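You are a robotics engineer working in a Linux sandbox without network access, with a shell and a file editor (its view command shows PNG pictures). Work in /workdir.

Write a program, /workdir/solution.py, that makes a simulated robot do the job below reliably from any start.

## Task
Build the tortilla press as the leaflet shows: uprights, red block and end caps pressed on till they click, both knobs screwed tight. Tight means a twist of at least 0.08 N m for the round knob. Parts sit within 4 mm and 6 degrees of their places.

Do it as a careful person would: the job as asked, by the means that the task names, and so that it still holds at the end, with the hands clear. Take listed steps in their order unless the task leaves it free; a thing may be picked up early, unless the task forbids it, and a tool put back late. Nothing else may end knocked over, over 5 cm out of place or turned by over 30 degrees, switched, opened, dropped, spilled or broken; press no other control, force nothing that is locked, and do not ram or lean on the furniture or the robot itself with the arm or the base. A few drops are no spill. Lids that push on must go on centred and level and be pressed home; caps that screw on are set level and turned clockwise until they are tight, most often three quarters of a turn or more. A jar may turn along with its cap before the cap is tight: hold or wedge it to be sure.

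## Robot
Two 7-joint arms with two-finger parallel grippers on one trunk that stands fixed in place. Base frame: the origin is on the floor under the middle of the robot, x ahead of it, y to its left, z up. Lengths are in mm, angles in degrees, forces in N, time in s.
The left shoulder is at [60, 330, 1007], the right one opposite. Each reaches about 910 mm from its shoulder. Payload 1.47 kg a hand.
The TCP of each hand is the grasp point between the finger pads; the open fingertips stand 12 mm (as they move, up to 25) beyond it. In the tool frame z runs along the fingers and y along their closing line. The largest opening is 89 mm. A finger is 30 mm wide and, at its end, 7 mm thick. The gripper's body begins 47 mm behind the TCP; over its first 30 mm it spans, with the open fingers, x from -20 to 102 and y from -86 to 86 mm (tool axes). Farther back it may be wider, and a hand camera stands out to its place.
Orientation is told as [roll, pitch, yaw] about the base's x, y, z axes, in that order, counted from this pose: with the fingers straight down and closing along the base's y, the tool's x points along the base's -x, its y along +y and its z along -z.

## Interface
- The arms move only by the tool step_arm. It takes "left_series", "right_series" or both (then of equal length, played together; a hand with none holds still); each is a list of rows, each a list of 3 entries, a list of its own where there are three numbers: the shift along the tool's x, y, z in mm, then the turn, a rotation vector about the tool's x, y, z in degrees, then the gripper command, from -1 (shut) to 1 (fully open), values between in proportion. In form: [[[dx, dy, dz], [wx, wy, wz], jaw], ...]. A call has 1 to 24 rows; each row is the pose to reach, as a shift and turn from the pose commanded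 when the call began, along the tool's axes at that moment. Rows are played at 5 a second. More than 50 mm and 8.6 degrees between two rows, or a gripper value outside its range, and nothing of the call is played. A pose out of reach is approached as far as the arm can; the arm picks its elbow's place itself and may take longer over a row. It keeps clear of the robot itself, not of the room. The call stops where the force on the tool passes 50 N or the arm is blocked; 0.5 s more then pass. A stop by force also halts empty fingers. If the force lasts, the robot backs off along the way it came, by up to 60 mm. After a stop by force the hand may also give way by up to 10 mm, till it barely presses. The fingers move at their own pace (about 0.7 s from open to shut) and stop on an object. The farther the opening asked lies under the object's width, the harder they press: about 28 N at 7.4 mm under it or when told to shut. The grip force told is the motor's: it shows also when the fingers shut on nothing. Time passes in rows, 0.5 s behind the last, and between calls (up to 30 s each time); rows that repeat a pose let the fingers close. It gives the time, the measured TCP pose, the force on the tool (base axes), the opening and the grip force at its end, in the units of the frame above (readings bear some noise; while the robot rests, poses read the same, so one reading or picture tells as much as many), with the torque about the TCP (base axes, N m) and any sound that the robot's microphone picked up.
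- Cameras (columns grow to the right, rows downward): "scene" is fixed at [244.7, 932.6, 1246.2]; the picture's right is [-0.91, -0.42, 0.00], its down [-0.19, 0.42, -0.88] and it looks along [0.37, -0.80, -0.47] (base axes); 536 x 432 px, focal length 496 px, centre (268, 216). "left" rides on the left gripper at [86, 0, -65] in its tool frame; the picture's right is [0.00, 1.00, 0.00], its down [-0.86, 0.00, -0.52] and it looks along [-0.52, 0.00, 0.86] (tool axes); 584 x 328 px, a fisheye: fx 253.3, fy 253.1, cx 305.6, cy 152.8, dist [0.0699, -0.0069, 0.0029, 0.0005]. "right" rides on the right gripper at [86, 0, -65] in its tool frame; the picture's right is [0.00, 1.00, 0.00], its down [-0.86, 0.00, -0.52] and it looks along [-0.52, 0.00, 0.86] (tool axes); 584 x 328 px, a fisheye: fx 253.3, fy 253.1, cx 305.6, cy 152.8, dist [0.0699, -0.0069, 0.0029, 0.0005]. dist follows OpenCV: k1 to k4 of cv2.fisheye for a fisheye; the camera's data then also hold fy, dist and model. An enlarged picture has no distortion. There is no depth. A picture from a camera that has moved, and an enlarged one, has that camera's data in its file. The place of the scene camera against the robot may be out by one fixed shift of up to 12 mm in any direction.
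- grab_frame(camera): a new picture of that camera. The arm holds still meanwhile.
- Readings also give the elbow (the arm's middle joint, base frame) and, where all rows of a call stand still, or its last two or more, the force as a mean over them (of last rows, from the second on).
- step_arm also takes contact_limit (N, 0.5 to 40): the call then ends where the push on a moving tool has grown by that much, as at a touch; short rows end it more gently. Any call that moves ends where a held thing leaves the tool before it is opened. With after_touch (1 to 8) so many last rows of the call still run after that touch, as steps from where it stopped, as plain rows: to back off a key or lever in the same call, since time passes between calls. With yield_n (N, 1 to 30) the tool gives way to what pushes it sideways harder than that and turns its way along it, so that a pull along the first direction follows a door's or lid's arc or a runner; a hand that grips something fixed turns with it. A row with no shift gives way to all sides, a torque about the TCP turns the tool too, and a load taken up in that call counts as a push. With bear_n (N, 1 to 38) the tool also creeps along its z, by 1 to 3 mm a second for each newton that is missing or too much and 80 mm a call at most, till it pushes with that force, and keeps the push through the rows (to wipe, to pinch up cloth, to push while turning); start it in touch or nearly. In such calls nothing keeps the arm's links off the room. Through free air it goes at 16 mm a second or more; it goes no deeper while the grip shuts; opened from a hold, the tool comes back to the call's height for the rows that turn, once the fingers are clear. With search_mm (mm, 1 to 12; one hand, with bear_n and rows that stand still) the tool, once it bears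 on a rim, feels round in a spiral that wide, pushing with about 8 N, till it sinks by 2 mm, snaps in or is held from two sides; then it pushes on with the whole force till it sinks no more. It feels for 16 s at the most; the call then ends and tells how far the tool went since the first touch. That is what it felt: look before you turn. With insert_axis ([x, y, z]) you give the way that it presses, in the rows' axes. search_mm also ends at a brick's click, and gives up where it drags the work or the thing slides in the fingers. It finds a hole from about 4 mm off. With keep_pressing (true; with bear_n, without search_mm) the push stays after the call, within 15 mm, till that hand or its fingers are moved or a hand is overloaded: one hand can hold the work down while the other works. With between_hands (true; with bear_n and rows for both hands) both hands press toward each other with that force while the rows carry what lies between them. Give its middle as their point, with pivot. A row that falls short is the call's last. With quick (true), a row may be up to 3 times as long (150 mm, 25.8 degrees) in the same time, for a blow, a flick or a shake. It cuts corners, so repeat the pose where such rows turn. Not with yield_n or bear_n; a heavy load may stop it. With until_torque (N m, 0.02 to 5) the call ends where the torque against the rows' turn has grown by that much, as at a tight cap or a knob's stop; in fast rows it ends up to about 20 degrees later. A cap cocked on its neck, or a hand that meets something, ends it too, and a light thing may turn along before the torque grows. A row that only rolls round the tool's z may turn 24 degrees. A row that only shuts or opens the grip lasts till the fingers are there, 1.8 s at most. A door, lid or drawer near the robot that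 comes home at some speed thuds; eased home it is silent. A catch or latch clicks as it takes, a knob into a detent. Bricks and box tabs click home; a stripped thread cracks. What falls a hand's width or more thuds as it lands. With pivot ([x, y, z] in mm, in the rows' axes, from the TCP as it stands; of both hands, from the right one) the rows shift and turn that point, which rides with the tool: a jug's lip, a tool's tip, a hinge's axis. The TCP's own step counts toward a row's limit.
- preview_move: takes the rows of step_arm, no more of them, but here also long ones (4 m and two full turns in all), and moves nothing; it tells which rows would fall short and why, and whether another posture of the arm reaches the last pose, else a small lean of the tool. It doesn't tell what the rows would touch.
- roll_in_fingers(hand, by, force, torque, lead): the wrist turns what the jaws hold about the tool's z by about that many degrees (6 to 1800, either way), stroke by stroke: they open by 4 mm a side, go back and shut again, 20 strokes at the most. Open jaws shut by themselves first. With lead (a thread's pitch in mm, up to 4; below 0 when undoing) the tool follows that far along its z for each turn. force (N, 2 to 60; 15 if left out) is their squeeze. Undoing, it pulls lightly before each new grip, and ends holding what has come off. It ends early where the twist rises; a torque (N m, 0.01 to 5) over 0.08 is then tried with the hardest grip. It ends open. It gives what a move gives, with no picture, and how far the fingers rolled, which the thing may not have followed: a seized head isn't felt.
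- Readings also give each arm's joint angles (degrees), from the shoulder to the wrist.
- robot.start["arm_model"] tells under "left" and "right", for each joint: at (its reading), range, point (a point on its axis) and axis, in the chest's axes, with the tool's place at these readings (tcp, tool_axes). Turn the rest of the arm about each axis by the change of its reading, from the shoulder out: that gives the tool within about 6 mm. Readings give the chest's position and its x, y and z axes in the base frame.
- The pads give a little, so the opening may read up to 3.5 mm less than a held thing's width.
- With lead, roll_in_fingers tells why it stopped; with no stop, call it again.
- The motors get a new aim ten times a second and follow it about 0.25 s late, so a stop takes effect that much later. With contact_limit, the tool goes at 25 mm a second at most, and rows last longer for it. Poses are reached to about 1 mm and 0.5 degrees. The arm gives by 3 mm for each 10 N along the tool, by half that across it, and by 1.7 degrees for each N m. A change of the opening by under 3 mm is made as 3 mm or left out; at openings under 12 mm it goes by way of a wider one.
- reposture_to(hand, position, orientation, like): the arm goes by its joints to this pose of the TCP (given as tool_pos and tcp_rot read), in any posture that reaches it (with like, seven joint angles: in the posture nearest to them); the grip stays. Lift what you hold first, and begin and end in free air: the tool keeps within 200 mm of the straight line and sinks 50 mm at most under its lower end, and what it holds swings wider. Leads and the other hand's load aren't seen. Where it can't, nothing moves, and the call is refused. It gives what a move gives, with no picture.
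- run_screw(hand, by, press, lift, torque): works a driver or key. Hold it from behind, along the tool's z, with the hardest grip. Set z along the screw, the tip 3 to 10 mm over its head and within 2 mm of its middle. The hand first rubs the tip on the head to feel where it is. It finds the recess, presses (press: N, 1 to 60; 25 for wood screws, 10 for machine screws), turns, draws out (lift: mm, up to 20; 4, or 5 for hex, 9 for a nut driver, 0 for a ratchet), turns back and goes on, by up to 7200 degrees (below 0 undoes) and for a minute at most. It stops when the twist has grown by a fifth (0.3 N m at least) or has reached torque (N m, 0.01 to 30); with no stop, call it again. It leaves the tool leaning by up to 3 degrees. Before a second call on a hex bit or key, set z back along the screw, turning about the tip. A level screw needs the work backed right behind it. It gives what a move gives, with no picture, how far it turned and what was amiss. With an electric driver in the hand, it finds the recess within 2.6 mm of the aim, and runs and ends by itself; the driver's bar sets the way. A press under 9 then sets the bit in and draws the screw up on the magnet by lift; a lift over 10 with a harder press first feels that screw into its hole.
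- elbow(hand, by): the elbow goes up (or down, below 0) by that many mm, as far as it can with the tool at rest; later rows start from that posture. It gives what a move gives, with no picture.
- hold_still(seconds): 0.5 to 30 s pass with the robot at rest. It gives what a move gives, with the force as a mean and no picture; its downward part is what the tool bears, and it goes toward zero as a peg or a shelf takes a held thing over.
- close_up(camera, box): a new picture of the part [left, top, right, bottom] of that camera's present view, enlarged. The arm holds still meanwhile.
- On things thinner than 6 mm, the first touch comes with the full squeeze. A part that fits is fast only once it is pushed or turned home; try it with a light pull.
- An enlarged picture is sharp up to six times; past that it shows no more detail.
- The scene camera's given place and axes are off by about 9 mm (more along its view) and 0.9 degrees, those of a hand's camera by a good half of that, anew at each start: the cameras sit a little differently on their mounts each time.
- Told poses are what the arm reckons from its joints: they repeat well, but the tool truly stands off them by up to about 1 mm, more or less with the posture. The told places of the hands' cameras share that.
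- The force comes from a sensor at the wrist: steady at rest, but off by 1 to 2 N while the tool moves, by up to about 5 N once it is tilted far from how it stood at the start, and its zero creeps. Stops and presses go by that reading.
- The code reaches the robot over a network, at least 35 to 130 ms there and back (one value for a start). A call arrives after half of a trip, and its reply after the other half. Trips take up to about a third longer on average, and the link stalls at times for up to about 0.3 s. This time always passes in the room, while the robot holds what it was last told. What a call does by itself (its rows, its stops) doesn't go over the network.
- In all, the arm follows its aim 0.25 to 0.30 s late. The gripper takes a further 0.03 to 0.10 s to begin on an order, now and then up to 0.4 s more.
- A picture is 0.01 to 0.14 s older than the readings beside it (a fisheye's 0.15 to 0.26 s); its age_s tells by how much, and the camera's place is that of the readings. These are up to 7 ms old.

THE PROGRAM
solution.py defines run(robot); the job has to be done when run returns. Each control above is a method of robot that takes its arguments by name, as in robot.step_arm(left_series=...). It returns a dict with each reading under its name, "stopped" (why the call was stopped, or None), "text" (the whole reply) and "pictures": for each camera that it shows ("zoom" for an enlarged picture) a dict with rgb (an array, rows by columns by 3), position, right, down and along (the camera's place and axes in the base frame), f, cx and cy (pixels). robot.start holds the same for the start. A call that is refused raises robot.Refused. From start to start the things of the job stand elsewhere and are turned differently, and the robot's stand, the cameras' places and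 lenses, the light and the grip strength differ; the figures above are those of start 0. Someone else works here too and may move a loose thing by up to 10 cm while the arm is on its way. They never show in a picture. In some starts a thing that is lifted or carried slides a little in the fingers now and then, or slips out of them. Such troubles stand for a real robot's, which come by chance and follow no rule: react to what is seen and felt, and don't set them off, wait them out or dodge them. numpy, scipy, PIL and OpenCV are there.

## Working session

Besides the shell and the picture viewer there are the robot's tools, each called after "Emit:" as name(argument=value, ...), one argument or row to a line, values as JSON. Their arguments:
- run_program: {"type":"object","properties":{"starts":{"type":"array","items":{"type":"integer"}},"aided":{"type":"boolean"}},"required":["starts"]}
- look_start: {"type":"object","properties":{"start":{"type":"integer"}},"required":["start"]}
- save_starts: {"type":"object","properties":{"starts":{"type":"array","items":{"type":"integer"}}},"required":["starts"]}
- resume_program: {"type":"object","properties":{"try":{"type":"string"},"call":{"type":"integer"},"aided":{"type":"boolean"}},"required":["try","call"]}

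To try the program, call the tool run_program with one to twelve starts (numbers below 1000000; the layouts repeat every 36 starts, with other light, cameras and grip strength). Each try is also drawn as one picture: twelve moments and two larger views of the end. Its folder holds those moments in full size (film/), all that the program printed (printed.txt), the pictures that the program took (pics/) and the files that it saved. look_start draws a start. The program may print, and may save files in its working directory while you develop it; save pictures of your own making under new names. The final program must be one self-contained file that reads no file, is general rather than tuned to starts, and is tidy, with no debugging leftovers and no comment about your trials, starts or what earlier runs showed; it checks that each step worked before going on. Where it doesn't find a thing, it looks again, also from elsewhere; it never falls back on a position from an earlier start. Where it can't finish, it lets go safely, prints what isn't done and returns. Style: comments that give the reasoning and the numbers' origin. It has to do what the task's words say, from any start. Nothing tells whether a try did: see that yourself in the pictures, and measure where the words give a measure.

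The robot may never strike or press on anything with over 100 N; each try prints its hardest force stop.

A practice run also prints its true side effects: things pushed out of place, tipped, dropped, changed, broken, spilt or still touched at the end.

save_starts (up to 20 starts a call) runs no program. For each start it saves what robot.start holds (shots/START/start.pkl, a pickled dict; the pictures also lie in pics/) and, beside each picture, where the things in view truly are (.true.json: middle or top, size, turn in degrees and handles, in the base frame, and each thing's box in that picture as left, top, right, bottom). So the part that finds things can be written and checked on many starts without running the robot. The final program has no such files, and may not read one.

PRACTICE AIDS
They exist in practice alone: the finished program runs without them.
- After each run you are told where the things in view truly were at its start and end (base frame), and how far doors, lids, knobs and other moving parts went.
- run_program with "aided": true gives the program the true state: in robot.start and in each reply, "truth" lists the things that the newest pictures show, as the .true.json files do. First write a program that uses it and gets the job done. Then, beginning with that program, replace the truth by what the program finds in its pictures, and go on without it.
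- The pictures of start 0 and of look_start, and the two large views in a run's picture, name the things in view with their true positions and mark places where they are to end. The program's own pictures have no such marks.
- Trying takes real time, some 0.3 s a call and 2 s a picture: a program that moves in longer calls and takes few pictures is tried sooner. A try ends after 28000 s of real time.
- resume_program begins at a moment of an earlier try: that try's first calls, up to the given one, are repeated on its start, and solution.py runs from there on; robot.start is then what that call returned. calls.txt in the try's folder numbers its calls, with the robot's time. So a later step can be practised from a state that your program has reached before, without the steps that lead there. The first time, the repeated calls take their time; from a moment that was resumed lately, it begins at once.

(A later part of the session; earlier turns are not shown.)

```bash
cd /workdir; sed -n 1,330p src/i_hands.py
```

```text
# ----------------------------------------------------------------------------
# Looking about
# ----------------------------------------------------------------------------
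class Eyes:
    """Looks for things with the hands' cameras, and keeps the bench up to date."""

    def __init__(self, link, bench):
        self.link, self.bench, self.arms = link, bench, link.arms
        self.centre = None      # where the base was found; the kit is laid out round it
        # Of the present step: from where it has been watched, how often it has failed, and the clicks before it.
        self.watched, self.failures, self.clicks = [], 0, 0

    @property
    def free(self):
        return [arm for arm in self.arms if not arm.held and not arm.busy]

    def go(self, arm, T, then=None):
        """Travels to T, with the other hand out of the way unless it is at work."""
        other = arm.other
        near = min(np.linalg.norm((other.pose - P)[:2, 3]) for P in (T, arm.pose, (T + arm.pose) / 2))
        if near < 420 and not other.busy:
            park(self.bench, other)
        travel(self.bench, arm, T, then)

    def viewpoint(self, arm, point, distance, bearing=None, slant=25):
        """A tool pose from which the camera sees a point from that far, slant degrees off the vertical,
        and if it can, from the given bearing; else from farther and lower. Returns its cost too."""
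        best = (np.inf, None)
        for farther in (0, 60, 130, 210):
            options = []
            for twist, tilt in itertools.product(range(0, 360, 15), (-30, -15, 0, 15, 30)):
                # The camera sees from 5 to 42 degrees off the fingers' line, with the picture's middle at 31.
                R, wanted = turn(Z, twist) @ turn(Y, -tilt) @ DOWN, max(slant, min(slant + farther / 8, 55))
                slope = np.clip(wanted, tilt + 5, tilt + 42)
                eye = point + (distance + farther) * turn(Z, twist) @ turn(Y, -slope) @ Z
                cost = abs(slope - wanted) / 8 + ((slope - tilt - 25) / 20) ** 2 + gap(pose(rotation=R), arm.pose)[1] / 180
                if bearing is not None:
                    cost += (wrap(twist + 180 - bearing) / 30) ** 2
                options.append((cost + farther / 20, pose(eye - R @ CAMERA_MOUNT[:3, 3], R)))
            tools = np.array([T for _, T in options])
            costs = vec(*(cost for cost, _ in options)) + arm_cost(arm, tools)
            costs[self.bench.hand_room(arm, tools, FULL_OPENING) < 15] = np.inf
            best = min(best, (costs.min(), tools[costs.argmin()]), key=lambda option: option[0])
            if best[0] < 5 + farther / 20:
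                break
        return best

    def look_from(self, arm, point, radius, distance, bearing=None, slant=25):
        cost, T = self.viewpoint(arm, point, distance, bearing, slant)
        if not np.isfinite(cost):
            raise Trouble(f"the {arm.side} camera cannot get a view")
        arm.asked_opening = FULL_OPENING
        self.go(arm, T)
        return arm.look(point, radius)

    def look_at(self, point, radius, distance, bearing=None, slant=25):
        """The same, with the free hand that is better placed."""
        arm = min(self.free, key=lambda arm: self.viewpoint(arm, point, distance, bearing, slant)[0] + gap(arm.pose, pose(point))[0] / 250)
        return self.look_from(arm, point, radius, distance, bearing, slant)

    def find_base(self):
        """Looks from where the hands stand, and if need be from other places at that height."""
        for shift in ((0, 0), (60, -120), (-40, 240), (100, -120)):
            results = []
            for arm in self.arms:
                if any(shift):
                    arm.move(arm.within_reach(shifted(arm.pose, (shift[0], arm.sign * shift[1], 0))))
                results.append(base_in(arm.look(apply(arm.pose @ CAMERA_MOUNT, 300 * Z), 270)))
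            quality, T = best_of(results)
            if quality > 0.55:
                base = Thing(BASE, pose(T[:3, 3], turn(Z, heading(T[:3, 0]))))
                base.seat, self.centre, self.bench.table = np.eye(4), T[:3, 3], T[2, 3] - BASE_HEIGHT
                self.bench.things.append(base)
                return
        raise Trouble("the base is nowhere to be seen")

    def calibrate(self, arm):
        """Finds how the camera truly sits on the hand, from views of the base with the hand turned and tilted.
        These alone leave a shift of up to 3 mm that a small turn makes up for; its own fingertips settle that.
        Returns the base's pose."""
        bench, middle = self.bench, self.bench.press[:3, 3]
        toward = heading(arm.shoulder - middle)
        views, near = [], []
        for distance, bearing, slant in ((320, 50, 20), (270, 70, 60), (300, 140, 25), (320, 215, 0)):
            views.append(self.look_from(arm, middle, 175, distance, toward + arm.sign * bearing, slant))
            if bearing < 90:    # facing away from the robot, the black fingers have something light behind them
                near.append(arm.look(arm.pose[:3, 3], 68))
                near[-1].hands = []
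        results = []
        for half_turn in (0, 180):      # its ends differ only in the spacing of the mortises
            base = Body(alone(BASE), bench.press @ pose(rotation=turn(Z, half_turn)), (20, 20, 10, 0.1, 0.1, 5))
            far, close = ([copy.copy(view) for view in group] for group in (views, near))
            tips = [Body(alone(FINGERTIPS), view.tool, (0.2, 0.2, 0.2, 0.1, 0.1, 0.1), views=[view]) for view in close]
            mount = [(far + close, (5, 5, 12, 1, 1, 1))]
            error = fit_all([base], far, (20, 10, 5, 2.5), mount)[0]
            rest = fit_all([base, *tips], far, (9, 5, 2.5, 1.5), mount + each_shaky(far, 0.6))[0]
            log("  tips", [t.score for t in tips], np.round(difference(rest, np.eye(4)), 2).tolist())  # DEBUG
            results.append((base.score, base.T, arm.mount_error @ error @ rest))
        score, T, arm.mount_error = best_of(results)
        log("calibrate", arm.side, pp(T), [round(r[0], 2) for r in results], np.round(difference(arm.mount_error, np.eye(4)), 2).tolist())  # DEBUG
        if score < 0.5:
            raise Trouble(f"the {arm.side} camera's pictures of the base do not agree")
        bench.press = T
        white = np.median([sample(view.blurred(3), view.project(T[None, None, :3, 3]))[0, 0] for view in views], 0)
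        arm.white = white / white.mean()
        return T

    def scan(self, spots, slant=0):
        """A chart from pictures of these spots on the table, 480 mm wide each."""
        spots = np.array([(x, y, self.bench.table + 10) for x, y in spots])
        views = [self.look_at(spot, 240, 340, 0 if slant == 0 else 180, slant) for spot in spots]
        return Chart(views, spots.min(0) - 240, spots.max(0) + (330, 240, 0), self.bench.table + 20)

    def survey(self):
        """Finds the kit and what else stands about. The parts lie up to 530 mm to either side of the base."""
        ring = ((-70, 220), (-70, 440), (130, 440), (130, 220))
        chart = self.scan([self.centre[:2] + (x, side * y) for side in (1, -1) for x, y in ring])
        find_furniture(self.bench, chart)
        for shape, count in KIT.items():
            search(self.bench, chart, shape, count, self.bench.table + vec(0, 5, 10))
        find_clutter(self.bench, chart)
        overlay("survey a", chart.views[:4], [(t.shape, t.T) for t in self.bench.things])  # DEBUG
        overlay("survey b", chart.views[4:], [(t.shape, t.T) for t in self.bench.things])  # DEBUG

    def floors(self, near):
        """The heights that a part may lie on there: table, board, half on each, base and plate."""
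        on_press = np.linalg.norm(near[:2] - self.bench.press[:2, 3]) < 300
        return self.bench.table + vec(0, 5, 10, BASE_HEIGHT, BASE_HEIGHT + 14)[:5 if on_press else 3]

    def inspect(self, thing):
        """Looks at a thing from near by, from as many sides as it takes to be sure how it lies."""
        shape, views, quality = thing.shape, [], 0
        middle = np.r_[thing.middle[:2], min(thing.middle[2], self.bench.table + 60)]
        reach = shape.radius + 30
        for bearing in (215, 140, 285, 70, 0):
            views.append(self.look_at(middle, reach, 130 + 0.9 * shape.radius, bearing, 38))
            if len(views) < 2:
                continue
            chart = Chart(views, middle - reach, middle + reach, middle[2])
            results = [settle(self.bench, thing, thing.T, views)] + candidates(self.bench, chart, thing, 1, self.floors(middle))
            quality, T = best_of(results)
            # Only its hole tells one end of an upright or a cap from the other.
            spots = np.concatenate([shape.seen_spots(apply(inv(T), view.camera[:3, 3])) for view in views])
            told = shape not in (CHEEK, POST, CAP) or COLOURS.index("hole") in spots[:, 3]
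            if (quality > SURE and told) or (quality < LIKELY and len(views) > 2):
                break
        log("inspect", shape.name, len(views), quality, pp(T), gap(T, thing.T))  # DEBUG
        overlay("inspect " + shape.name, views, [(shape, T)], 0.5)  # DEBUG
        if quality > LIKELY + 0.05:
            thing.T, thing.sure = T, True

    def hunt(self, shape, near):
        """Searches for a missing part round a place, then all over the table from other places than before."""
        areas = [[near[:2] + (x, y) for x, y in ((-40, 70), (60, -70))]] if near is not None else []
        areas += [[self.centre[:2] + (x, y) for y in ys for x in (-110, 110)] for ys in ((-110, 110), (330, 560), (-330, -560))]
        count = len(self.bench.every(shape))
        for slant, spots in itertools.product((0, 25), areas):
            search(self.bench, self.scan(spots, slant), shape, KIT[shape] - count, self.floors(np.mean(spots, 0)))
            if len(self.bench.every(shape)) > count:
                return
        self.bench.phantoms.clear()
        raise Trouble(f"a {shape.name} is nowhere to be seen")

    def make_sure(self, shape):
        """Sees to it that all loose parts of a shape are known, and how they lie."""
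        bench = self.bench
        for _ in range(8):
            doubtful = [thing for thing in bench.loose(shape) if not thing.sure]
            if doubtful:
                self.inspect(doubtful[0])
                if not doubtful[0].sure:
                    bench.things.remove(doubtful[0])
                    bench.phantoms.append((shape, doubtful[0].middle))
                    self.hunt(shape, doubtful[0].middle)
            elif len(bench.every(shape)) < KIT[shape]:
                self.hunt(shape, None)
            else:
                return
        raise Trouble(f"a {shape.name} cannot be made out")

    def group(self, things, spread):
        """Mounted things as one body, in the press frame."""
        level = pose(self.bench.press[:3, 3], turn(Z, heading(self.bench.press[:3, 0])))
        return Body([(thing.shape, thing.seat) for thing in things], level, spread, self.bench.screens(things, level[:3, 3]))

    def fit_press(self, views):
        """Measures where the press stands, as this camera sees it from here. Tells whether it was seen.
        A fit has a reach of about 5 mm, so a poor one is begun anew from places round about."""
        tries = []
        for x, y in sorted(itertools.product((0, -8, 8), repeat=2), key=np.linalg.norm):
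            frame = self.group(self.bench.frame, (3, 3, 1.5, 0.2, 0.2, 1.5))
            frame.T = frame.start = frame.T @ pose((x, y, 0))
            fit_all([frame], views, (6, 3, 1.5))
            tries.append((frame.score, frame.T))
            if frame.score > 0.6:
                break
        score, T = best_of(tries)
        log("  press", difference(T, self.bench.press), score, len(tries))  # DEBUG
        if score > 0.42:
            self.bench.press = T
        return score > 0.42

    def find_press(self):
        """Searches for the press round its last place, in case it has been moved."""
        bench = self.bench
        yaw, members = heading(bench.press[:3, 0]), [(thing.shape, thing.seat) for thing in bench.mounted]
        for slant, aside in ((0, 60), (25, 130)):
            chart = self.scan([bench.press[:2, 3] + (0, y) for y in (aside, -aside)], slant)
            guesses = chart.guesses(BASE, Z, [bench.table], 4, (yaw - 60, yaw + 60), members)
            fits = [fit(members, T, chart.views, (5, 5, 1, 0.2, 0.2, 3), (8, 4, 2)) for _, T in guesses + [(0, bench.press)]]
            score, T = best_of(fits)
            log("find press", score, difference(T, bench.press), [g[0] for g in guesses], [f[0] for f in fits])  # DEBUG
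            overlay("find press", chart.views, [(s, T @ p) for s, p in members])  # DEBUG
            if score > 0.45:
                bench.press = T
                return
        raise Trouble("the base is nowhere to be seen")


# ----------------------------------------------------------------------------
# Picking up, putting down and pressing
# ----------------------------------------------------------------------------
GIVE, SIDE_GIVE = 0.4, 0.15     # mm by which an arm gives for each N, along a push and across it
ROLL_OPENING = 39.0     # between two strokes on a knob
KNOB_HOLD = 23.5        # the fingertips' height over a knob's foot; its head reaches from 19 to 32 mm


class Hands(Eyes):
    def grasp(self, plan):
        arm, thing = plan.arm, plan.thing
        back = pose((0, 0, -APPROACH))
        size = thing.shape.radius + 20
        # Two looks on the way in, a good 30 degrees apart, fix its place to some tenths of a mm.
        ready = thing.T @ plan.tool @ back
        arm.asked_opening = FULL_OPENING
        aside = [arm.within_reach(shifted(ready @ pose((x, 0, -20)), 65 * Z)) for x in (-60, -30, 0)]
        self.go(arm, aside[np.argmax(np.minimum(self.bench.hand_room(arm, np.array(aside), FULL_OPENING), 20))], thing.T @ plan.tool)
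        views = [arm.look(thing.middle, size)]
        arm.asked_opening = plan.opening
        travel(self.bench, arm, ready)
        views.append(arm.look(thing.middle, size))
        quality, T = judge(self.bench, thing, thing.T, views, (3, 3, 2, 3, 3, 3), (5, 2.5, 1.5))
        # Highlights on rounded edges feign a tilt of some degrees, so lying flat is given the benefit of the doubt.
        up = max(thing.shape.rests, key=lambda up: T[2, :3] @ up)
        if angle(T[:3, :3] @ up, Z) < 9:
            level = pose(np.r_[T[:2, 3], thing.T[2, 3]], aligning(T[:3, :3] @ up, Z) @ T[:3, :3])
            flat = judge(self.bench, thing, level, views, (2, 2, 0.3, 0.1, 0.1, 2), (4, 2.5, 1.5))
            log("  flat", flat[0], quality, difference(T, flat[1]))  # DEBUG
            quality, T = flat if flat[0] > quality - 0.04 else (quality, T)
        log("  pick fit", quality, difference(T, thing.T))  # DEBUG
        overlay("pick " + thing.shape.name, views, [(thing.shape, T)], 0.6)  # DEBUG
        if quality < LIKELY or gap(T, thing.T)[0] > 6:
            raise Trouble(f"the {thing.shape.name} is not where it was")
        thing.T = T
        tool = T @ plan.tool
        arm.follow(line_poses(arm.pose, tool @ pose((0, 0, -14)), 12))
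        if arm.move(tool, 3, contact_limit=7):
            log("  touched at", difference(arm.pose, tool), arm.force)  # DEBUG
            if gap(arm.pose, tool)[0] > 4:
                arm.move(tool @ back)
                raise Trouble(f"the fingers met something on the way to the {thing.shape.name}")
            arm.shift(1.5 * Z)
        there = arm.pose
        arm.grip(0)
        log("  grip", arm.opening, plan.width, difference(there, tool))  # DEBUG
        if not -4.5 < arm.opening - plan.width < 2:
            arm.grip(plan.opening)
            arm.move(tool @ back)
            raise Trouble(f"the fingers did not close on the {thing.shape.name}")
        # The pads centre and square the part; along them it stays where it lay.
        miss = (inv(tool) @ there)[:3, 3] * (1, 0, 1)
        arm.held, arm.in_hand, arm.width = thing, shifted(plan.in_hand, -miss), arm.opening
        arm.taken_from = T

    def let_go(self, arm):
        thing, arm.held = arm.held, None
        thing.sure = False
        arm.grip(arm.width + RELEASE_PLAY + 1.5)
        arm.move(arm.pose @ pose((0, 0, -APPROACH)), 12)
        return thing

    def best_twin(self, arm, goal):
        """Of the poses in which the held part looks the same at its goal, the one that suits the hand."""
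        twins = np.array(arm.held.shape.twins)
        slack = Goal(goal.T, goal.way_in, goal.lean_limit + 15, goal.watch)
        costs = slack.costs(self.bench, arm, arm.held, (twins @ inv(arm.in_hand))[None], [arm.width])[0]
        tools = goal.T @ twins @ inv(arm.in_hand)
        turning = [gap(T, arm.pose)[1] / 200 for T in tools]
        return twins[np.argmin(np.minimum(costs, 50 + np.minimum(arm_cost(arm, tools), 50)) + turning)]

    def put_down(self, arm, goal):
        T = goal.T @ self.best_twin(arm, goal)
        tool = T @ inv(arm.in_hand)
        self.go(arm, shifted(tool, 25 * Z), tool)
        if not arm.move(shifted(tool, 4 * Z), 2, contact_limit=3):
            arm.move(shifted(tool, -4 * Z), 0.7, contact_limit=2.5)
        log("  put down", difference(arm.pose, tool), arm.force)  # DEBUG
        self.let_go(arm).T = T

    def lay_aside(self, arm):
        """Puts the held part down on a free spot, whichever way up suits the hand. Large parts,
        and those that have to be taken just as they lay on their board, go back where they came from."""
        if arm.held.shape in (PLATE, LEVER, LONG_PIN, SHORT_PIN, CAP) and not engaged(arm.held.shape, inv(self.bench.press) @ arm.taken_from):
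            return self.put_down(arm, Goal(arm.taken_from))
        tools = (np.array(arm.held.shape.twins) @ inv(arm.in_hand))[None]
        places = [Goal(place.T, lean_limit=LEAN_LIMIT + 10) for place in stopovers(self.bench, arm.held)]
        self.put_down(arm, min(places, key=lambda place: place.costs(self.bench, arm, arm.held, tools, [arm.width]).min()))

    def take(self, shape, goal):
        """Gets a part of this shape into a hand, so that it can go to the goal. Returns the arm."""
        shun = []
        for _ in range(8):
            self.make_sure(shape)
            plan = plan_move(self.bench, self.arms, self.bench.loose(shape), goal, shun)
            if plan is None:
                raise Trouble(f"no hand can take the {shape.name}")
            log("plan", shape.name, plan.arm.side, plan.cost, pp(plan.thing.T @ plan.tool), plan.opening, plan.goal is goal or pp(plan.goal.T))  # DEBUG
            try:
                self.grasp(plan)
                plan.arm.follow([shifted(plan.arm.pose, up * Z) for up in (6, 12, 24, 45)])
                if plan.goal is goal:
                    return plan.arm
                self.put_down(plan.arm, plan.goal)
            except Trouble as trouble:
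                log("TROUBLE", trouble)  # DEBUG
                if plan.arm.held:
                    raise
                shun.append(plan.thing.T @ plan.tool)
```

```bash
cd /workdir; sed -n 330,640p src/i_hands.py
```

```text
                shun.append(plan.thing.T @ plan.tool)
            plan.thing.sure = False
        raise Trouble(f"the {shape.name} cannot be taken as needed")

    def held_body(self, arm, slide=(0, 0, 0)):
        """The held part as a body. It can slide along the pads and turn on them: x, z and the angle."""
        pads = pose((0, 0, tip_reach(arm.width) - 8))
        T = arm.pose @ pads @ pose((slide[0], 0, slide[1]), turn(Y, slide[2]))
        return Body([(arm.held.shape, inv(pads) @ arm.in_hand)], T, (2, 0.5, 2, 0.6, 3, 0.6),
                    self.bench.screens([arm.held], T[:3, 3]), T[:3, :3])

    def watch(self, arm, hosts, tool, spot, radius):
        """Takes the other hand to where its camera best adds to what this hand's own will see of the held part
        and the hosts, with the tool at a pose. Sides that have been tried for this seat count less.
        Tells whether there was such a place."""
        bodies = [self.held_body(arm), self.group(hosts, (1, 1, 1, 1, 1, 1))]
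        bodies[0].T = tool @ inv(arm.pose) @ bodies[0].T
        bodies[1].screens = self.bench.screens(hosts + [arm.held], spot) + [(arm.held.shape, tool @ arm.in_hand)]

        def knowledge(eye, whole):
            hand = (hand_shape(arm.width, whole), tool)
            return np.linalg.inv(sum(body.doubt(eye, hand, spot, radius) for body in bodies))

        own, options = np.eye(6) / 9 + knowledge(apply(tool, CAMERA_MOUNT[:3, 3]), False), []
        distance = 200 + radius
        for bearing, slant in itertools.product(range(0, 360, 20), (50, 68)):
            cost, T = self.viewpoint(arm.other, spot, distance, bearing, slant)
            if cost < 16:
                doubt = np.diag(np.linalg.inv(own + knowledge(apply(T, CAMERA_MOUNT[:3, 3]), True)))
                error = np.sqrt(doubt[:3].sum() + 0.15 * doubt[3:].sum())
                tried = sum(np.linalg.norm(T[:3, 3] - place) < 110 for place in self.watched)
                options.append((error + 0.03 * cost + 0.3 * tried, T))
        arm.other.asked_opening = FULL_OPENING
        for cost, T in sorted(options, key=lambda option: option[0])[:8:2]:
            log("  watch", cost, pp(T), np.sqrt(np.diag(np.linalg.inv(own))))  # DEBUG
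            self.watched.append(T[:3, 3])
            with contextlib.suppress(Trouble):
                self.go(arm.other, T)
                return True
        log("  no watch")  # DEBUG
        return False

    def compare(self, arm, hosts, spot, radius, gripped, watched):
        """Measures the held part and the hosts together, in pictures from both hands that show both, so that the
        errors of cameras and arms cancel. gripped: how the part sat at first. Returns the hosts' press frame."""
        bench, shape = self.bench, arm.held.shape
        aside, own = [arm.other.look(spot, radius)] if watched else [], [arm.look(spot, radius)]
        arm.in_hand = gripped
        tries = [self.held_body(arm, slide) for slide in itertools.product((0, -7, 7), (0, 7), (0, -12, 12))]
        for body in tries:
            fit_all([body], aside or own, (6, 3, 1.5))
        slid, part = max(tries, key=lambda body: body.score), self.held_body(arm)
        log("  slid", tries[0].score, slid.score, difference(slid.T, part.T))  # DEBUG
        part.T = tries[0].T
        if slid.score > tries[0].score + 0.08:
            part.T = part.start = slid.T
        host = self.group(hosts, (1.2, 1.2, 1.2, 0.2, 0.2, 0.4) if hosts == bench.frame else (2, 2, 1.2, 0.5, 0.5, 2))
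        moves = fit_all([part, host], aside + own, (5, 2.5, 1.2), each_shaky(aside, 1.3))
        in_hand = inv(arm.pose) @ part.T @ part.members[0][1]
        log("  compare", difference(in_hand, gripped), part.score, "host", difference(host.T, host.start), host.score, "cam", [difference(T, np.eye(4)) for T in moves])  # DEBUG
        overlay("compare " + shape.name, aside + own, [(s, body.T @ p) for body in (part, host) for s, p in body.members])  # DEBUG
        if host.score < 0.35:
            raise Trouble("the press is not where it was")
        if part.score < 0.35:
            raise Trouble(f"the {shape.name} does not sit in the fingers as it should")
        arm.in_hand, arm.held.T = in_hand, arm.pose @ in_hand
        return host.T

    def line_up(self, arm, hosts, seat, way, lean_limit, tip, radius):
        """Brings the held part to the start of its way in. Returns the tool's pose for the part at its seat."""
        frame, gripped = self.bench.press, arm.in_hand
        seat = seat @ self.best_twin(arm, Goal(frame @ seat, frame[:3, :3] @ way, lean_limit, tip))
        spot = apply(frame, apply(seat, tip) - way + 4 * unit(way))

        def tool(back=0):
            return frame @ shifted(seat, -back * way) @ inv(arm.in_hand)

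        # It is first checked from 45 mm higher, where neither a slide nor a moved press does harm.
        self.go(arm, arm.within_reach(shifted(tool(1), 45 * Z)), tool())
        arm.busy = True
        watched = self.watch(arm, hosts, tool(1), spot, radius)
        frame = self.compare(arm, hosts, spot + 25 * Z, radius + 25, gripped, watched)
        for _ in range(3):
            before = tool()
            travel(self.bench, arm, tool(1), tool())
            frame = self.compare(arm, hosts, spot, radius, gripped, watched)
            if max(gap(tool(), before)) < 2:
                break
        park(self.bench, arm.other)
        arm.busy = False
        return tool()

    def advance(self, arm, tool, way, stops, limit, jolt=0):
        """Goes toward a tool pose along a unit vector, halting so many mm short of it, till the push has grown by
        limit, or by jolt more while it moves. The arm is off by about 0.5 mm anew after each move,
        so only half of each error is put right. Returns how many mm are left."""
        idle = arm.force
        for short in stops:
            error = difference(arm.pose, tool)
            error[:3] -= (error[:3] @ way) * way
            # While the tool moves, the sensor is off by up to 2 N.
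            stopped = arm.move(nudged(shifted(tool, -short * way), error / 2), 1.2, contact_limit=max(limit + jolt, 3))
            log("   advance", short, inv(pose(rotation=self.bench.press[:3, :3]))[:3, :3] @ difference(arm.pose, tool)[:3], difference(arm.pose, tool)[3:], arm.force - idle, bool(stopped))  # DEBUG
            if stopped or (idle - arm.force) @ way > limit:
                break
            if np.linalg.norm(np.cross(arm.pose[:3, 3] - tool[:3, 3], way)) > 3:
                raise Trouble(f"the {arm.side} arm cannot keep to its line")
        return (tool[:3, 3] - arm.pose[:3, 3]) @ way

    def feel_in(self, arm, tool, way):
        """Lets the held part feel round for the hole on whose rim it has landed."""
        reply = arm.stay(3, bear_n=9, search_mm=3, insert_axis=(arm.pose[:3, :3].T @ way).tolist())
        log("   feel in", reply["stopped"], difference(arm.pose, tool), arm.force)  # DEBUG
        arm.check_hold()
        return (tool[:3, 3] - arm.pose[:3, 3]) @ way

    @contextlib.contextmanager
    def way_out(self, arm):
        """If what is done in here goes wrong, the hand goes back the way it came.
        A part that sticks is left where it is, or it would drag the press along."""
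        start, idle = arm.pose, arm.force
        try:
            yield
        except Trouble:
            self.ease({arm: idle})
            back = unit((start - arm.pose)[:3, 3])
            for T in line_poses(arm.pose, start, 9):
                arm.move(T, 4)
                if arm.held and (idle - arm.force) @ back > 3 + 5 * back[2]:
                    self.ease({arm: idle})
                    self.let_go(arm)
                    break
            raise

    def step(self, hands, shifts):
        """Shifts the hands together. The second row lets the forces settle."""
        self.link.call("step_arm", **{hand.side + "_series": hand.rows([shifted(hand.pose, shift)] * 2)
                                      for hand, shift in zip(hands, shifts)})

    def ease(self, idle):
        """Takes the load off the hands; idle holds the force that each reads when free.
        Two hands have to ease off together, or the one would shove the press."""
        for _ in range(8):
            forces = np.array([hand.force - free for hand, free in idle.items()])
            if np.linalg.norm(forces, axis=1).max() > 3:
                self.step(idle, 1.3 * SIDE_GIVE * forces)
                log("   ease", [hand.force - free for hand, free in idle.items()])  # DEBUG

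    def press_down(self, top):
        """Presses with shut fingertips on a point of the press, given in its frame, till there is a click."""
        bench = self.bench
        tools = np.array([bench.press @ pose(top + tip_reach(0) * Z, hand_rotation(twist)) for twist in (0, 180)])
        costs = [np.minimum(arm_cost(arm, tools), 99) + [max(gap(T, arm.pose)) / 100 for T in tools] for arm in self.arms]
        a, k = np.unravel_index(np.argmin(costs), (2, 2))
        arm, tool = self.arms[a], tools[k]
        arm.asked_opening = 0
        self.go(arm, shifted(tool, 30 * Z), tool)
        idle = {arm: arm.force}
        with self.way_out(arm):
            if self.advance(arm, tool, -Z, (14, -4), 4) < 20 and self.link.clicks == self.clicks:
                self.squeeze(-Z, idle)
        arm.shift(35 * Z)

    def pusher(self, arm, point, way):
        """Takes a hand with shut fingertips near a point, to push it along a level way. Returns the pose at the touch."""
        bench, tools, back = self.bench, [], pose((0, 0, -110))
        for twist, bearing, tilt in itertools.product(range(0, 360, 30), range(-75, 76, 15), (15, 25, 35, 45, 55)):
            R = hand_rotation(twist, tilt * np.cross(turn(Z, bearing) @ way, Z))
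            ahead = R.T @ way
            # The tips are 30 x 14 mm. A corner of them touches, or the whole of an edge that lies square to the way.
            touch = np.r_[(15, 7) * np.tanh(6 * ahead[:2]), tip_reach(0)]
            depth = np.abs(ahead[:2]) @ (15, 7) - ahead[:2] @ touch[:2]
            tools.append(pose(point - R @ touch - depth * way, R))
        tools = np.array(tools)
        near = pose(-14 * way) @ tools
        apart = np.minimum(*(bench.hand_room(arm, stack, 0, bench.things) for stack in (tools, near @ back)))
        costs = arm_cost(arm, tools) + arm_cost(arm, near @ back) / 2 + 0.3 / np.maximum(tools[:, :3, 2] @ way, 0.01)
        costs += np.where((bench.hand_room(arm, near, 0) > 8) & (apart > 5), 50 / np.maximum(apart, 1), np.inf)
        arm.asked_opening = 0
        for k in np.argsort(costs)[:30:5]:
            log("  pusher", costs[k], pp(tools[k]), apart[k])  # DEBUG
            with contextlib.suppress(Trouble):
                if np.isfinite(costs[k]):
                    # It comes along its fingers: straight above, the other arm's wrist may be in the way.
                    self.go(arm, near[k] @ back, tools[k])
                    travel(bench, arm, near[k])
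                    return tools[k]
        raise Trouble(f"the {arm.side} hand cannot get there to push")

    @contextlib.contextmanager
    def backing(self, arm, point, way):
        """Meanwhile the other hand's fingertips hold a point of the press against this hand's push along a way.
        Gives the forces that the hands read when free."""
        other, arm.busy = arm.other, True
        tool = self.pusher(other, point, -way)
        idle = {arm: arm.force, other: other.force}
        try:
            self.advance(other, tool, -way, (7, -3), 2.5)
            yield idle
        finally:
            self.ease(idle)
            other.follow([shifted(other.pose, 14 * way) @ pose((0, 0, -back)) for back in (0, 40, 80)])
            arm.busy = False

    def squeeze(self, way, idle):
        """Pushes along a way in small steps till there is a click. idle: for the hand that pushes,
        and for one that holds against it, the force that it reads when free. Under load an arm strays aside,
        which would cock the part and shove the press, so each step yields to the sideways force."""
        ways = np.array([way, -way][:len(idle)])
        for _ in range(26):
            forces = np.array([hand.force - free for hand, free in idle.items()])
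            push, *holds = pushes = -(forces * ways).sum(1)
            log("   squeeze", forces, [hand.pose[:3, 3] for hand in idle], self.link.clicks - self.clicks)  # DEBUG
            if self.link.clicks > self.clicks or push > 40:      # push fits take up to about 35 N
                break
            # Holding with 2 N more keeps a pin's head on its upright.
            lengths = vec(1.5, *(np.clip(GIVE * (push + 2 - hold) + 1.5 * (push > 3), -2, 3) for hold in holds))
            self.step(idle, lengths[:, None] * ways + np.clip(SIDE_GIVE * (forces + pushes[:, None] * ways), -1.2, 1.2))
        self.ease(idle)

    def stroke(self, arm, knob, place):
        """The longest run of tool poses at a place, clockwise 3 degrees apart, in which the parted fingers have room.
        Between the lever and the post, the plate's knob leaves them about 40 degrees."""
        tools = np.array([pose(place, hand_rotation(twist)) for twist in range(720, 0, -3)])
        free = (self.bench.hand_room(arm, tools, ROLL_OPENING + 2, [knob]) > 0) & (np.abs(arm.posture(tools)[1]) < 150)
        runs = [np.arange(k, k + np.argmin(np.r_[free[k:k + 57], False])) for k in range(120)]
        return tools[min(runs, key=lambda run: arm_cost(arm, tools[run]).max(initial=0) - len(run) / 4)]

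    def screw(self, knob, floor, shift):
        """Screws a knob down to a floor, stroke by stroke, draws it aside by shift and tightens it once more.
        Its thread takes 6 turns of 1 mm. The twist is about twice the 0.08 N m that the task asks for."""
        def place():
            return np.r_[knob.T[:2, 3], floor + KNOB_HOLD + tip_reach(30)]

        strokes = {arm: self.stroke(arm, knob, place()) for arm in self.arms}
        arm = min(self.arms, key=lambda arm: arm_cost(arm, strokes[arm]).max(initial=0) - len(strokes[arm]) / 4)
        stroke = strokes[arm]
        log("  stroke", arm.side, len(stroke), [len(s) for s in strokes.values()])  # DEBUG
        if len(stroke) < 6:
            raise Trouble("there is no room to turn the knob")
        arm.asked_opening = ROLL_OPENING
        self.go(arm, shifted(stroke[0], 42 * Z), stroke[-1])
        views = [arm.look(knob.middle, 40)]
        arm.move(shifted(stroke[0], 22 * Z))
        views.append(arm.look(knob.middle, 40))
        upright = pose(np.r_[knob.T[:2, 3], floor + 3])
        score, knob.T = fit(alone(KNOB), upright, views, (2, 2, 3, 0.3, 0.3, 0.1), (6, 3, 1.5))
        log("  knob", score, difference(knob.T, upright))  # DEBUG
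        overlay("screw", views, [(KNOB, knob.T)], 0.6)  # DEBUG
        if score < 0.45:
            raise Trouble("the knob is not on its stud")
        stroke = pose(place() - stroke[0, :3, 3]) @ stroke
        height, by, rolled, stops = np.clip(knob.T[2, 3] - floor, 0, 6), 3 * (len(stroke) - 1), 0, 0
        try:
            while stops < 2:
                if rolled > 3400 or arm.move(shifted(stroke[0], max(height - rolled / 360, 0) * Z), 6, contact_limit=8):
                    raise Trouble("the knob does not get tight")
                if stops:
                    arm.grip(0)
                    self.nudge(arm, shifted(arm.pose, shift))
                    stroke, shift, arm.asked_opening = pose(shift) @ stroke, 0 * Z, ROLL_OPENING
                reply = self.link.call("roll_in_fingers", hand=arm.side, by=by, torque=0.15, lead=1)
                rolled += max(reply["fingers rolled"], 15)
                stops = stops + 1 if "twist" in (reply["stopped"] or "") else 0
                log("   rolled", rolled, reply["stopped"], arm.force)  # DEBUG
        finally:
            arm.shift(45 * Z, 12)

    def nudge(self, arm, tool):
        """Makes a short move exactly; each try ends up to 0.7 mm off its aim."""
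        for _ in range(4):
            if np.linalg.norm((arm.pose - tool)[:2, 3]) > 0.4:
                arm.move(tool, 1, contact_limit=12)
                log("   nudge", difference(arm.pose, tool), arm.force)  # DEBUG

    def measure(self, things, spot, radius, bearings):
        """Looks at the press from the given sides of it, and measures how it stands and how the things lie on it."""
        bench = self.bench
        for lost in (False, True):
            if lost:
                self.find_press()
            views = [self.look_at(apply(bench.press, spot), radius, 120 + radius, heading(bench.press[:3, 0]) + bearing, 30)
                     for bearing in bearings]
            if self.fit_press(views):
                break
        bodies = [self.group(bench.frame, (1, 1, 1, 0.2, 0.2, 0.4))]
        for thing in things:    # each may have swung about its hinge
            hinge = pose(apply(thing.seat, HINGES[thing.shape]))
            tries = [Body([(thing.shape, inv(hinge) @ thing.seat)], bench.press @ hinge @ pose(rotation=turn(Z, yaw)),
                          (2, 1.5, 0.7, 0.4, 0.5, 1.5), bench.screens([thing], thing.middle)) for yaw in (0, -2, 2)]
            fit_all(tries, views, (5, 2.5, 1.5))
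            bodies.append(max(tries, key=lambda body: body.score))
        fit_all(bodies, views, (2.5, 1.2), each_shaky(views))
        overlay("measure", views, [(s, body.T @ p) for body in bodies for s, p in body.members])  # DEBUG
        for thing, body in zip(things, bodies[1:]):
            log("  measure", thing.shape.name, body.score, pp(inv(SEATS[thing.shape][0]) @ inv(bodies[0].T) @ body.T @ body.members[0][1]), bodies[0].score)  # DEBUG
            if body.score < 0.35:
                raise Trouble(f"the {thing.shape.name} is not where it was put")
            thing.seat = inv(bodies[0].T) @ body.T @ body.members[0][1]
        bench.press = bodies[0].T
```

```bash
cd /workdir; cat src/j_base.py src/k_job.py
```

```text
# ----------------------------------------------------------------------------
# Setting the base straight
# ----------------------------------------------------------------------------
# Turned so, the cheeks are on the side of the left board and the posts on that of the right one,
# where they lie, and pins and caps go in just as they lie on their board, along the robot's x.
WORK_HEADING = -90
BASE_RIM = np.array([(x, y, -BASE_HEIGHT + 6) for x in np.linspace(-140, 140, 15) for y in np.linspace(-85, 85, 9)
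                     if abs(x) == 140 or abs(y) == 85])


def base_room(bench, poses):
    points = apply_each(np.array(poses), BASE_RIM)
    return bench.room(points, bench.every(BASE), table=False).min(1)


def work_place(bench):
    """Where the base is best built on: as near as the boards show the table to reach, but no nearer than
    560 mm, where a leaning hand would crowd the trunk; between the shoulders; and clear of everything."""
    nearest = min(board.T[0, 3] for board in bench.every(PLATE_BOARD, LEVER_BOARD)) - 80
    spots = np.array([(nearest + x, y, bench.press[2, 3]) for x in range(0, 130, 10) for y in range(-160, 161, 10)])
    poses = [pose(spot, turn(Z, WORK_HEADING)) for spot in spots]
    leaflets = [np.maximum(leaflet.T[0, 3] - spots[:, 0], 0) for leaflet in bench.every(LEAFLET)]
    cost = np.abs(spots[:, 0] - 560) / 40 + np.abs(spots[:, 1] + 20) / 60 + np.maximum(45 - base_room(bench, poses), 0) / 6
    cost += sum(np.maximum(190 - distance, 0) / 20 for distance in leaflets)
    return poses[np.argmin(cost)]


def base_path(bench, goal):
    """Poses that slide the base to the goal. It turns where it has most room: here, there, or on a spot between."""
    start = bench.press
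    yaw, by = heading(start[:3, 0]), wrap(heading(goal[:3, 0]) - heading(start[:3, 0]))
    middle, options = (start[:3, 3] + goal[:3, 3]) / 2, []
    vias = [middle + (x, y, 0) for x in range(-30, 61, 30) for y in range(-90, 91, 30)] + [middle, start[:3, 3], goal[:3, 3]]
    for via, turning, (first, second) in itertools.product(vias, (by, by - 360 * np.sign(by)), ((0, 1), (0.5, 0.5))):
        stops = [(start[:3, 3], 0), (via, first), (via, second), (goal[:3, 3], 1)]
        poses = []
        for (a, s), (b, t) in itertools.pairwise(stops):
            count = int(np.ceil(max(np.linalg.norm(b - a) / 10, abs(turning) * (t - s) / 4)))
            poses += [pose(a + k * (b - a), turn(Z, yaw + turning * (s + k * (t - s)))) for k in np.arange(1, count + 1) / max(count, 1)]
        # Dragged by one end it strays by up to 15 mm.
        options.append((len(poses) + 0.3 * np.maximum(25 - base_room(bench, poses), 0).sum(), poses))
    return min(options, key=lambda option: option[0])[1]


def slide_base(hands):
    """Drags the base by the web between two mortises, stroke by stroke, looking after each."""
    bench = hands.bench
    goal = work_place(bench)
    log("work place", pp(goal))  # DEBUG
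    for _ in range(9):
        distance, turning = gap(bench.press, goal)
        if distance < 20 and turning < 7:
            return
        path = np.array([bench.press] + base_path(bench, goal))
        options = []
        for arm, (x, y), twist in itertools.product(hands.arms, ((-HINGE_X, CHEEK_Y), (HINGE_X, POST_Y)), (0, 180)):
            grip = pose((x, 0, 7), hand_rotation(twist))
            costs = arm_cost(arm, path @ grip)
            costs[1:][np.abs(np.diff(arm.posture(path @ grip)[1])) > 90] = np.inf
            costs[bench.hand_room(arm, path @ grip, 2 * y - 14, bench.every(BASE)) < 5] = np.inf
            count = min(np.isfinite(np.cumsum(costs)).sum(), 32)
            if count > 1:
                options.append((costs[:count].mean() - count, arm, grip, 2 * y - 18.8, count))
        if not options:
            raise Trouble("no hand can take hold of the base")
        _, arm, grip, web, count = min(options, key=lambda option: option[0])
        # The fingers are 13 mm thick in an 18.8 mm mortise: 2.5 mm off the web they have play both ways.
        arm.asked_opening = web + 5
        hands.go(arm, shifted(bench.press @ grip, 45 * Z))
        if not hands.fit_press([arm.look(apply(bench.press, grip[:3, 3] * (1, 0, 0)), 80)]):
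            hands.find_press()
            continue
        arm.move(shifted(bench.press @ grip, 24 * Z), 12)
        if arm.move(bench.press @ grip, 3, contact_limit=8):
            arm.shift(45 * Z)
            continue
        arm.grip(0)
        stopped = arm.follow(list(path[1:count] @ grip))
        log("drag", arm.side, count, len(path), stopped, arm.opening, arm.force)  # DEBUG
        arm.grip(web + 5)
        # The gripped end went with the hand, but the base lags by some degrees about it.
        end = pose(np.r_[arm.pose[:2, 3], bench.press[2, 3]], turn(Z, heading((arm.pose @ inv(grip))[:3, 0])))
        guesses = [end @ pose(rotation=turn(Z, lag)) @ pose(grip[:3, 3] * (-1, 0, 0)) for lag in range(-15, 16, 3)]
        bench.press = guesses[5]
        arm.shift(45 * Z, 8)
        view = hands.look_from(arm, bench.press[:3, 3], 190, 330)
        screens = bench.screens(bench.every(BASE), end[:3, 3])
        score, bench.press = best_of(fit(alone(BASE), T, [view], (8, 8, 1, 0.2, 0.2, 4), (10, 5, 2), screens) for T in guesses)
        log("base at", pp(bench.press), score)  # DEBUG
        if score < 0.5:
            hands.find_press()
        overlay("base", [view], [(BASE, bench.press)])  # DEBUG
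    raise Trouble("the base could not be set straight")


# ----------------------------------------------------------------------------
# The steps of the leaflet
# ----------------------------------------------------------------------------
class Builder(Hands):
    def started(self, shape, seat):
        """A loose part of this shape that an earlier attempt has left on its way into the seat, or None."""
        if len(self.free) == 2:
            self.make_sure(shape)
            for thing in self.bench.loose(shape):
                if engaged(shape, inv(self.bench.press) @ thing.T, [seat]):
                    return thing
        return None

    def fetch(self, shape, hosts, seat, way, lean_limit, tip, radius):
        """Takes a part and lines it up before its seat on the hosts. way: how it goes in, in the press frame;
        tip: its point that leads. Returns the arm, the tool's pose at the seat, and the way's direction."""
        press = self.bench.press
        holding = [arm for arm in self.arms if arm.held]
        arm = holding[0] if holding else self.take(shape, Goal(press @ seat, press[:3, :3] @ way, lean_limit, tip))
        checkpoint(self.link, self.bench, "taken " + shape.name)  # DEBUG
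        tool = self.line_up(arm, hosts, seat, way, lean_limit, tip, radius)
        return arm, tool, self.bench.press[:3, :3] @ unit(way)

    def mount(self, thing, seat):
        thing.seat, thing.T = seat, self.bench.press @ seat

    def push_on(self, shape, seat):
        """Sets an upright or the block 11 mm into its hole, lets it drop the rest of the way, and presses it home."""
        hosts = self.bench.every(PLATE) if shape is BLOCK else self.bench.frame
        seat, (foot, top) = hosts[0].seat @ seat, np.sort(shape.corners[:, 2])[[0, -1]]
        thing = self.started(shape, seat)
        if not thing:
            arm, tool, way = self.fetch(shape, hosts, shifted(seat, (ENTRY[shape] - 11) * Z), -18 * Z, 55, foot * Z, 60)
            with self.way_out(arm):
                left = self.advance(arm, tool, way, (14.5, 12.5, 8, 0), 8)
                if left > 8:
                    left = self.feel_in(arm, tool, way)
                if left > 8:
                    raise Trouble(f"the {shape.name} does not go into its hole")
            thing = self.let_go(arm)
        thing.T = self.bench.press @ seat
        self.press_down(apply(seat, top * Z))
        if self.link.clicks == self.clicks:
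            raise Trouble(f"the {shape.name} did not click")
        self.mount(thing, seat)

    def lay(self, shape, seat):
        """Lays the plate or the lever between its uprights. Caught on one, it turns in the fingers at 3 N."""
        thing = self.started(shape, seat)
        if not thing:
            arm, tool, way = self.fetch(shape, self.bench.frame, seat, -39 * Z, 16, HINGES[shape], 100)
            with self.way_out(arm):
                for aside in (0, 1.3, -1.3, 2.6, -2.6):     # the uprights leave it 1 mm to either side
                    beside = shifted(tool, aside * self.bench.press[:3, 1])
                    arm.move(shifted(beside, -37 * way), 2)
                    left = self.advance(arm, beside, way, (34, 31, 28, 16, 6, 2.5, -3), 2)
                    if left < 24:
                        break
                if left > 6:
                    raise Trouble(f"the {shape.name} does not go between the uprights")
            thing = self.let_go(arm)
        self.mount(thing, seat)
        try:
            self.straighten(thing, 0.9)
        except Trouble:
            thing.seat = None
            raise

    def straighten(self, thing, play):
        """Sees to it that the plate or the lever lies within play mm of its hinge line and 1.5 mm of the middle line.
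        Between their uprights both can swing by 3 degrees."""
        bench, shape = self.bench, thing.shape
        seat, hinge = SEATS[shape][0], HINGES[shape]
        points = np.array([hinge, hinge * (-0.6, 0, 1)])
        for tries in range(4):
            self.measure([thing], apply(seat, hinge * (0.3, 0, 1)), 135, (-90, 90))
            errors = apply(thing.seat, points) - apply(seat, points)
            log("  errors", errors)  # DEBUG
            if abs(errors[0, 0]) < play + 0.2 * tries and abs(errors[1, 1]) < 1.5 + 0.3 * tries:
                return
            plan = plan_move(bench, self.free, [thing], Goal(bench.press @ seat, 0 * Z, 31), stops=False)
            if plan is None or tries == 3:
                break
            self.grasp(plan)
            shift = apply(bench.press, apply(seat, points)) - apply(bench.press, apply(thing.seat, points))
            swing = np.degrees((errors[1, 1] - errors[0, 1]) / (points[0, 0] - points[1, 0]))
            pivot = apply(thing.T, hinge)
            tool = pose(pivot + shift[0] * (1, 1, 0), turn(Z, swing)) @ pose(-pivot) @ plan.arm.pose
            self.nudge(plan.arm, tool)
            self.let_go(plan.arm)
            self.mount(thing, seat)
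        raise Trouble(f"the {shape.name} does not lie straight")

    def pin(self, shape, seat):
        """Slides a pin through two uprights and what lies between them, halfway between their holes."""
        bench, length = self.bench, shape.corners[:, 2].max()
        host, = bench.every(PLATE if shape is LONG_PIN else LEVER)
        thing, way = self.started(shape, seat), bench.press[:3, 1]
        if self.failures and not thing:
            self.straighten(host, 0.6)
        if thing:   # it is in the first hole already, so fingertips will do
            arm = self.free[int(thing.middle[1] < 0)]
            left = (apply(bench.press @ seat, 0 * Z) - thing.T[:3, 3]) @ way
            tool = shifted(self.pusher(arm, apply(thing.T, -16 * Z), way), left * way)
        else:
            aim = shifted(seat, 0.5 * (apply(host.seat, HINGES[host.shape]) - seat[:3, 3]) * X)
            arm, tool, way = self.fetch(shape, bench.frame, aim, (length + 7) * Y, 20, length * Z, 80)
            left = length
        stops = np.r_[left + 4, left + 1.5, np.arange(left - 4, 3, -9.5), -1]
        with self.way_out(arm):
            # Pushed at one end, the whole press slides at about 4 N. More takes the other hand behind it.
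            left = self.advance(arm, tool, way, stops, 3, 3)
            if left > 3:
                arm.shift(-1.5 * way, 2)
                with self.backing(arm, apply(bench.press, (seat[0, 3], 85, -9)), way) as idle:
                    for _ in range(3):
                        if left > 3 and not thing:
                            left = self.feel_in(arm, tool, way)
                            self.ease(idle)
                        if left > 3:
                            left = self.advance(arm, tool, way, stops[stops < left - 1], 9)
            if left > 3:
                raise Trouble(f"the {shape.name} does not go through")
        if thing:
            arm.move(shifted(arm.pose, -12 * way) @ pose((0, 0, -30)))
        self.mount(thing or self.let_go(arm), seat)

    def cap(self, shape, seat):
        """Presses a cap onto the end of its pin, while the other hand backs the pin's head."""
        bench = self.bench
        pin = min(bench.every(LONG_PIN, SHORT_PIN), key=lambda pin: gap(pin.seat, seat)[0])
        thing, way = self.started(CAP, seat), -bench.press[:3, 1]
        if thing:   # it hangs on the pin already, so fingertips will do
            arm = self.arms[int(thing.middle[1] < 0)]
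            tool = self.pusher(arm, apply(thing.T, 18 * Z), way)
            stops = (8, -3)
        else:
            arm, tool, way = self.fetch(CAP, bench.frame, seat, -19 * Y, 20, 0 * Z, 45)
            stops = (16, 13.5, 9, 4, -2)
        with self.way_out(arm), self.backing(arm, apply(pin.T, -16 * Z), way) as idle:
            checkpoint(self.link, self.bench, "backed")  # DEBUG
            left = self.advance(arm, tool, way, stops, 4)
            if left > 10 and not thing:
                left = self.feel_in(arm, tool, way)
            if left > 10:
                raise Trouble("the cap does not go onto its pin")
            self.squeeze(way, idle)
        if thing:
            arm.move(shifted(arm.pose, -12 * way) @ pose((0, 0, -30)))
        thing = thing or self.let_go(arm)
        if self.link.clicks == self.clicks:
            raise Trouble("the cap did not click")
        self.mount(thing, seat)
        self.measure([], 0 * Z, 150, (-90,))

    def knob(self, shape, seat):
        """Sets a knob on its stud and screws it tight. The plate and the lever can swing by some mm on their pins,
        so each is drawn straight by its knob; the plate first, as it takes the lever along."""
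        bench = self.bench
        host, = bench.every(LEVER if seat[2, 3] > 50 else PLATE)

        def find_stud():
            self.measure(bench.every(PLATE, LEVER), vec(-10, 0, 45), 150, (-90, 90))
            return host.seat @ inv(SEATS[host.shape][0]) @ seat

        stud = find_stud()
        thing = self.started(KNOB, stud)
        if not thing:
            arm, tool, way = self.fetch(KNOB, [host], shifted(stud, 6 * Z), -12 * Z, 32, 0 * Z, 45)
            with self.way_out(arm):     # the stud's first 4 to 5 mm go in freely
                left = self.advance(arm, tool, way, (9, 6.5, 3, -3), 3)
                if left > 3:
                    left = self.feel_in(arm, tool, way)
                if left > 3:
                    raise Trouble("the knob does not go onto its stud")
            thing = self.let_go(arm)
            checkpoint(self.link, self.bench, "knob set")  # DEBUG
        for _ in range(3):
            self.screw(thing, (bench.press @ stud)[2, 3], (seat - stud)[1, 3] * bench.press[:3, 1])
            stud = find_stud()
            thing.T = bench.press @ stud
            log("  stud off", (stud - seat)[:3, 3])  # DEBUG
            if abs((stud - seat)[1, 3]) < 1.6:
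                return self.mount(thing, stud)
        raise Trouble(f"the {host.shape.name} does not lie straight")

    def look_round(self):
        self.bench.things.clear()
        self.find_base()
        left, right = (self.calibrate(arm) for arm in self.arms)
        self.bench.press = nudged(left, difference(right, left) / 2)
        self.bench.table = self.bench.press[2, 3] - BASE_HEIGHT
        self.survey()
        for shape in KIT:   # a part that is taken to lie elsewhere might be run into, or have another laid on it
            with contextlib.suppress(Trouble):
                self.make_sure(shape)

    def steps(self):
        """What is to be done, in the leaflet's order: a name and a function for each step."""
        yield "finding the kit", self.look_round
        yield "setting the base straight", functools.partial(slide_base, self)
        names = {CAP: ("the short pin's cap", "the long pin's cap"), KNOB: ("the plate's knob", "the lever's knob")}
        order = ((CHEEK, self.push_on), (POST, self.push_on), (PLATE, self.lay), (LONG_PIN, self.pin), (BLOCK, self.push_on),
                 (LEVER, self.lay), (SHORT_PIN, self.pin), (CAP, self.cap), (KNOB, self.knob))
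        for shape, step in order:
            usual = [f"the {which} {shape.name}" for which in ("first", "second")] if KIT[shape] > 1 else [f"the {shape.name}"]
            for name, seat in zip(names.get(shape, usual), SEATS[shape]):
                yield name, functools.partial(step, shape, seat)

    def attempt(self, name, step):
        """Does a step, and tells whether it worked. After a failure it looks at the press anew;
        after each three, a held part is laid down and taken again."""
        self.watched, self.clicks = [], self.link.clicks
        for self.failures in range(9):
            try:
                if self.failures and self.bench.every(*KIT):
                    self.measure([], 0 * Z, 170, (-90,))
                for arm in self.arms:
                    if arm.held and self.failures and self.failures % 3 == 0:
                        self.lay_aside(arm)
                step()
                return True
            except Exception as trouble:    # whatever went wrong, the hands have to be looked after
                print(f"{name}: {trouble}")
                log("TROUBLE", name, trouble if isinstance(trouble, Trouble) else traceback.format_exc(limit=-3))  # DEBUG
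                stop_on_trouble()  # DEBUG
                for arm in self.arms:
                    arm.busy = False
        return False

    def leave(self):
        """Puts down what is still held, and takes both hands clear."""
        for arm in self.arms:
            with contextlib.suppress(Trouble):
                if arm.held:
                    self.lay_aside(arm)
            with contextlib.suppress(Trouble):
                if arm.held:    # then on whatever is under it
                    arm.shift((self.bench.table - arm.pose[2, 3]) * Z, 3, contact_limit=3)
                    self.let_go(arm)
            with contextlib.suppress(Trouble):
                if self.bench.things:
                    park(self.bench, arm)


def run(robot):
    builder = Builder(Link(robot), Bench())
    steps = list(builder.steps())
    builder, steps = resumed(builder, steps)  # DEBUG
    while steps and builder.attempt(*steps[0]):
        checkpoint(builder.link, builder.bench, steps[0][0].replace("'", ""))  # DEBUG
        steps.pop(0)
    builder.leave()
    print("Not done: " + ", ".join(name for name, _ in steps) if steps else "The press is built.")
```

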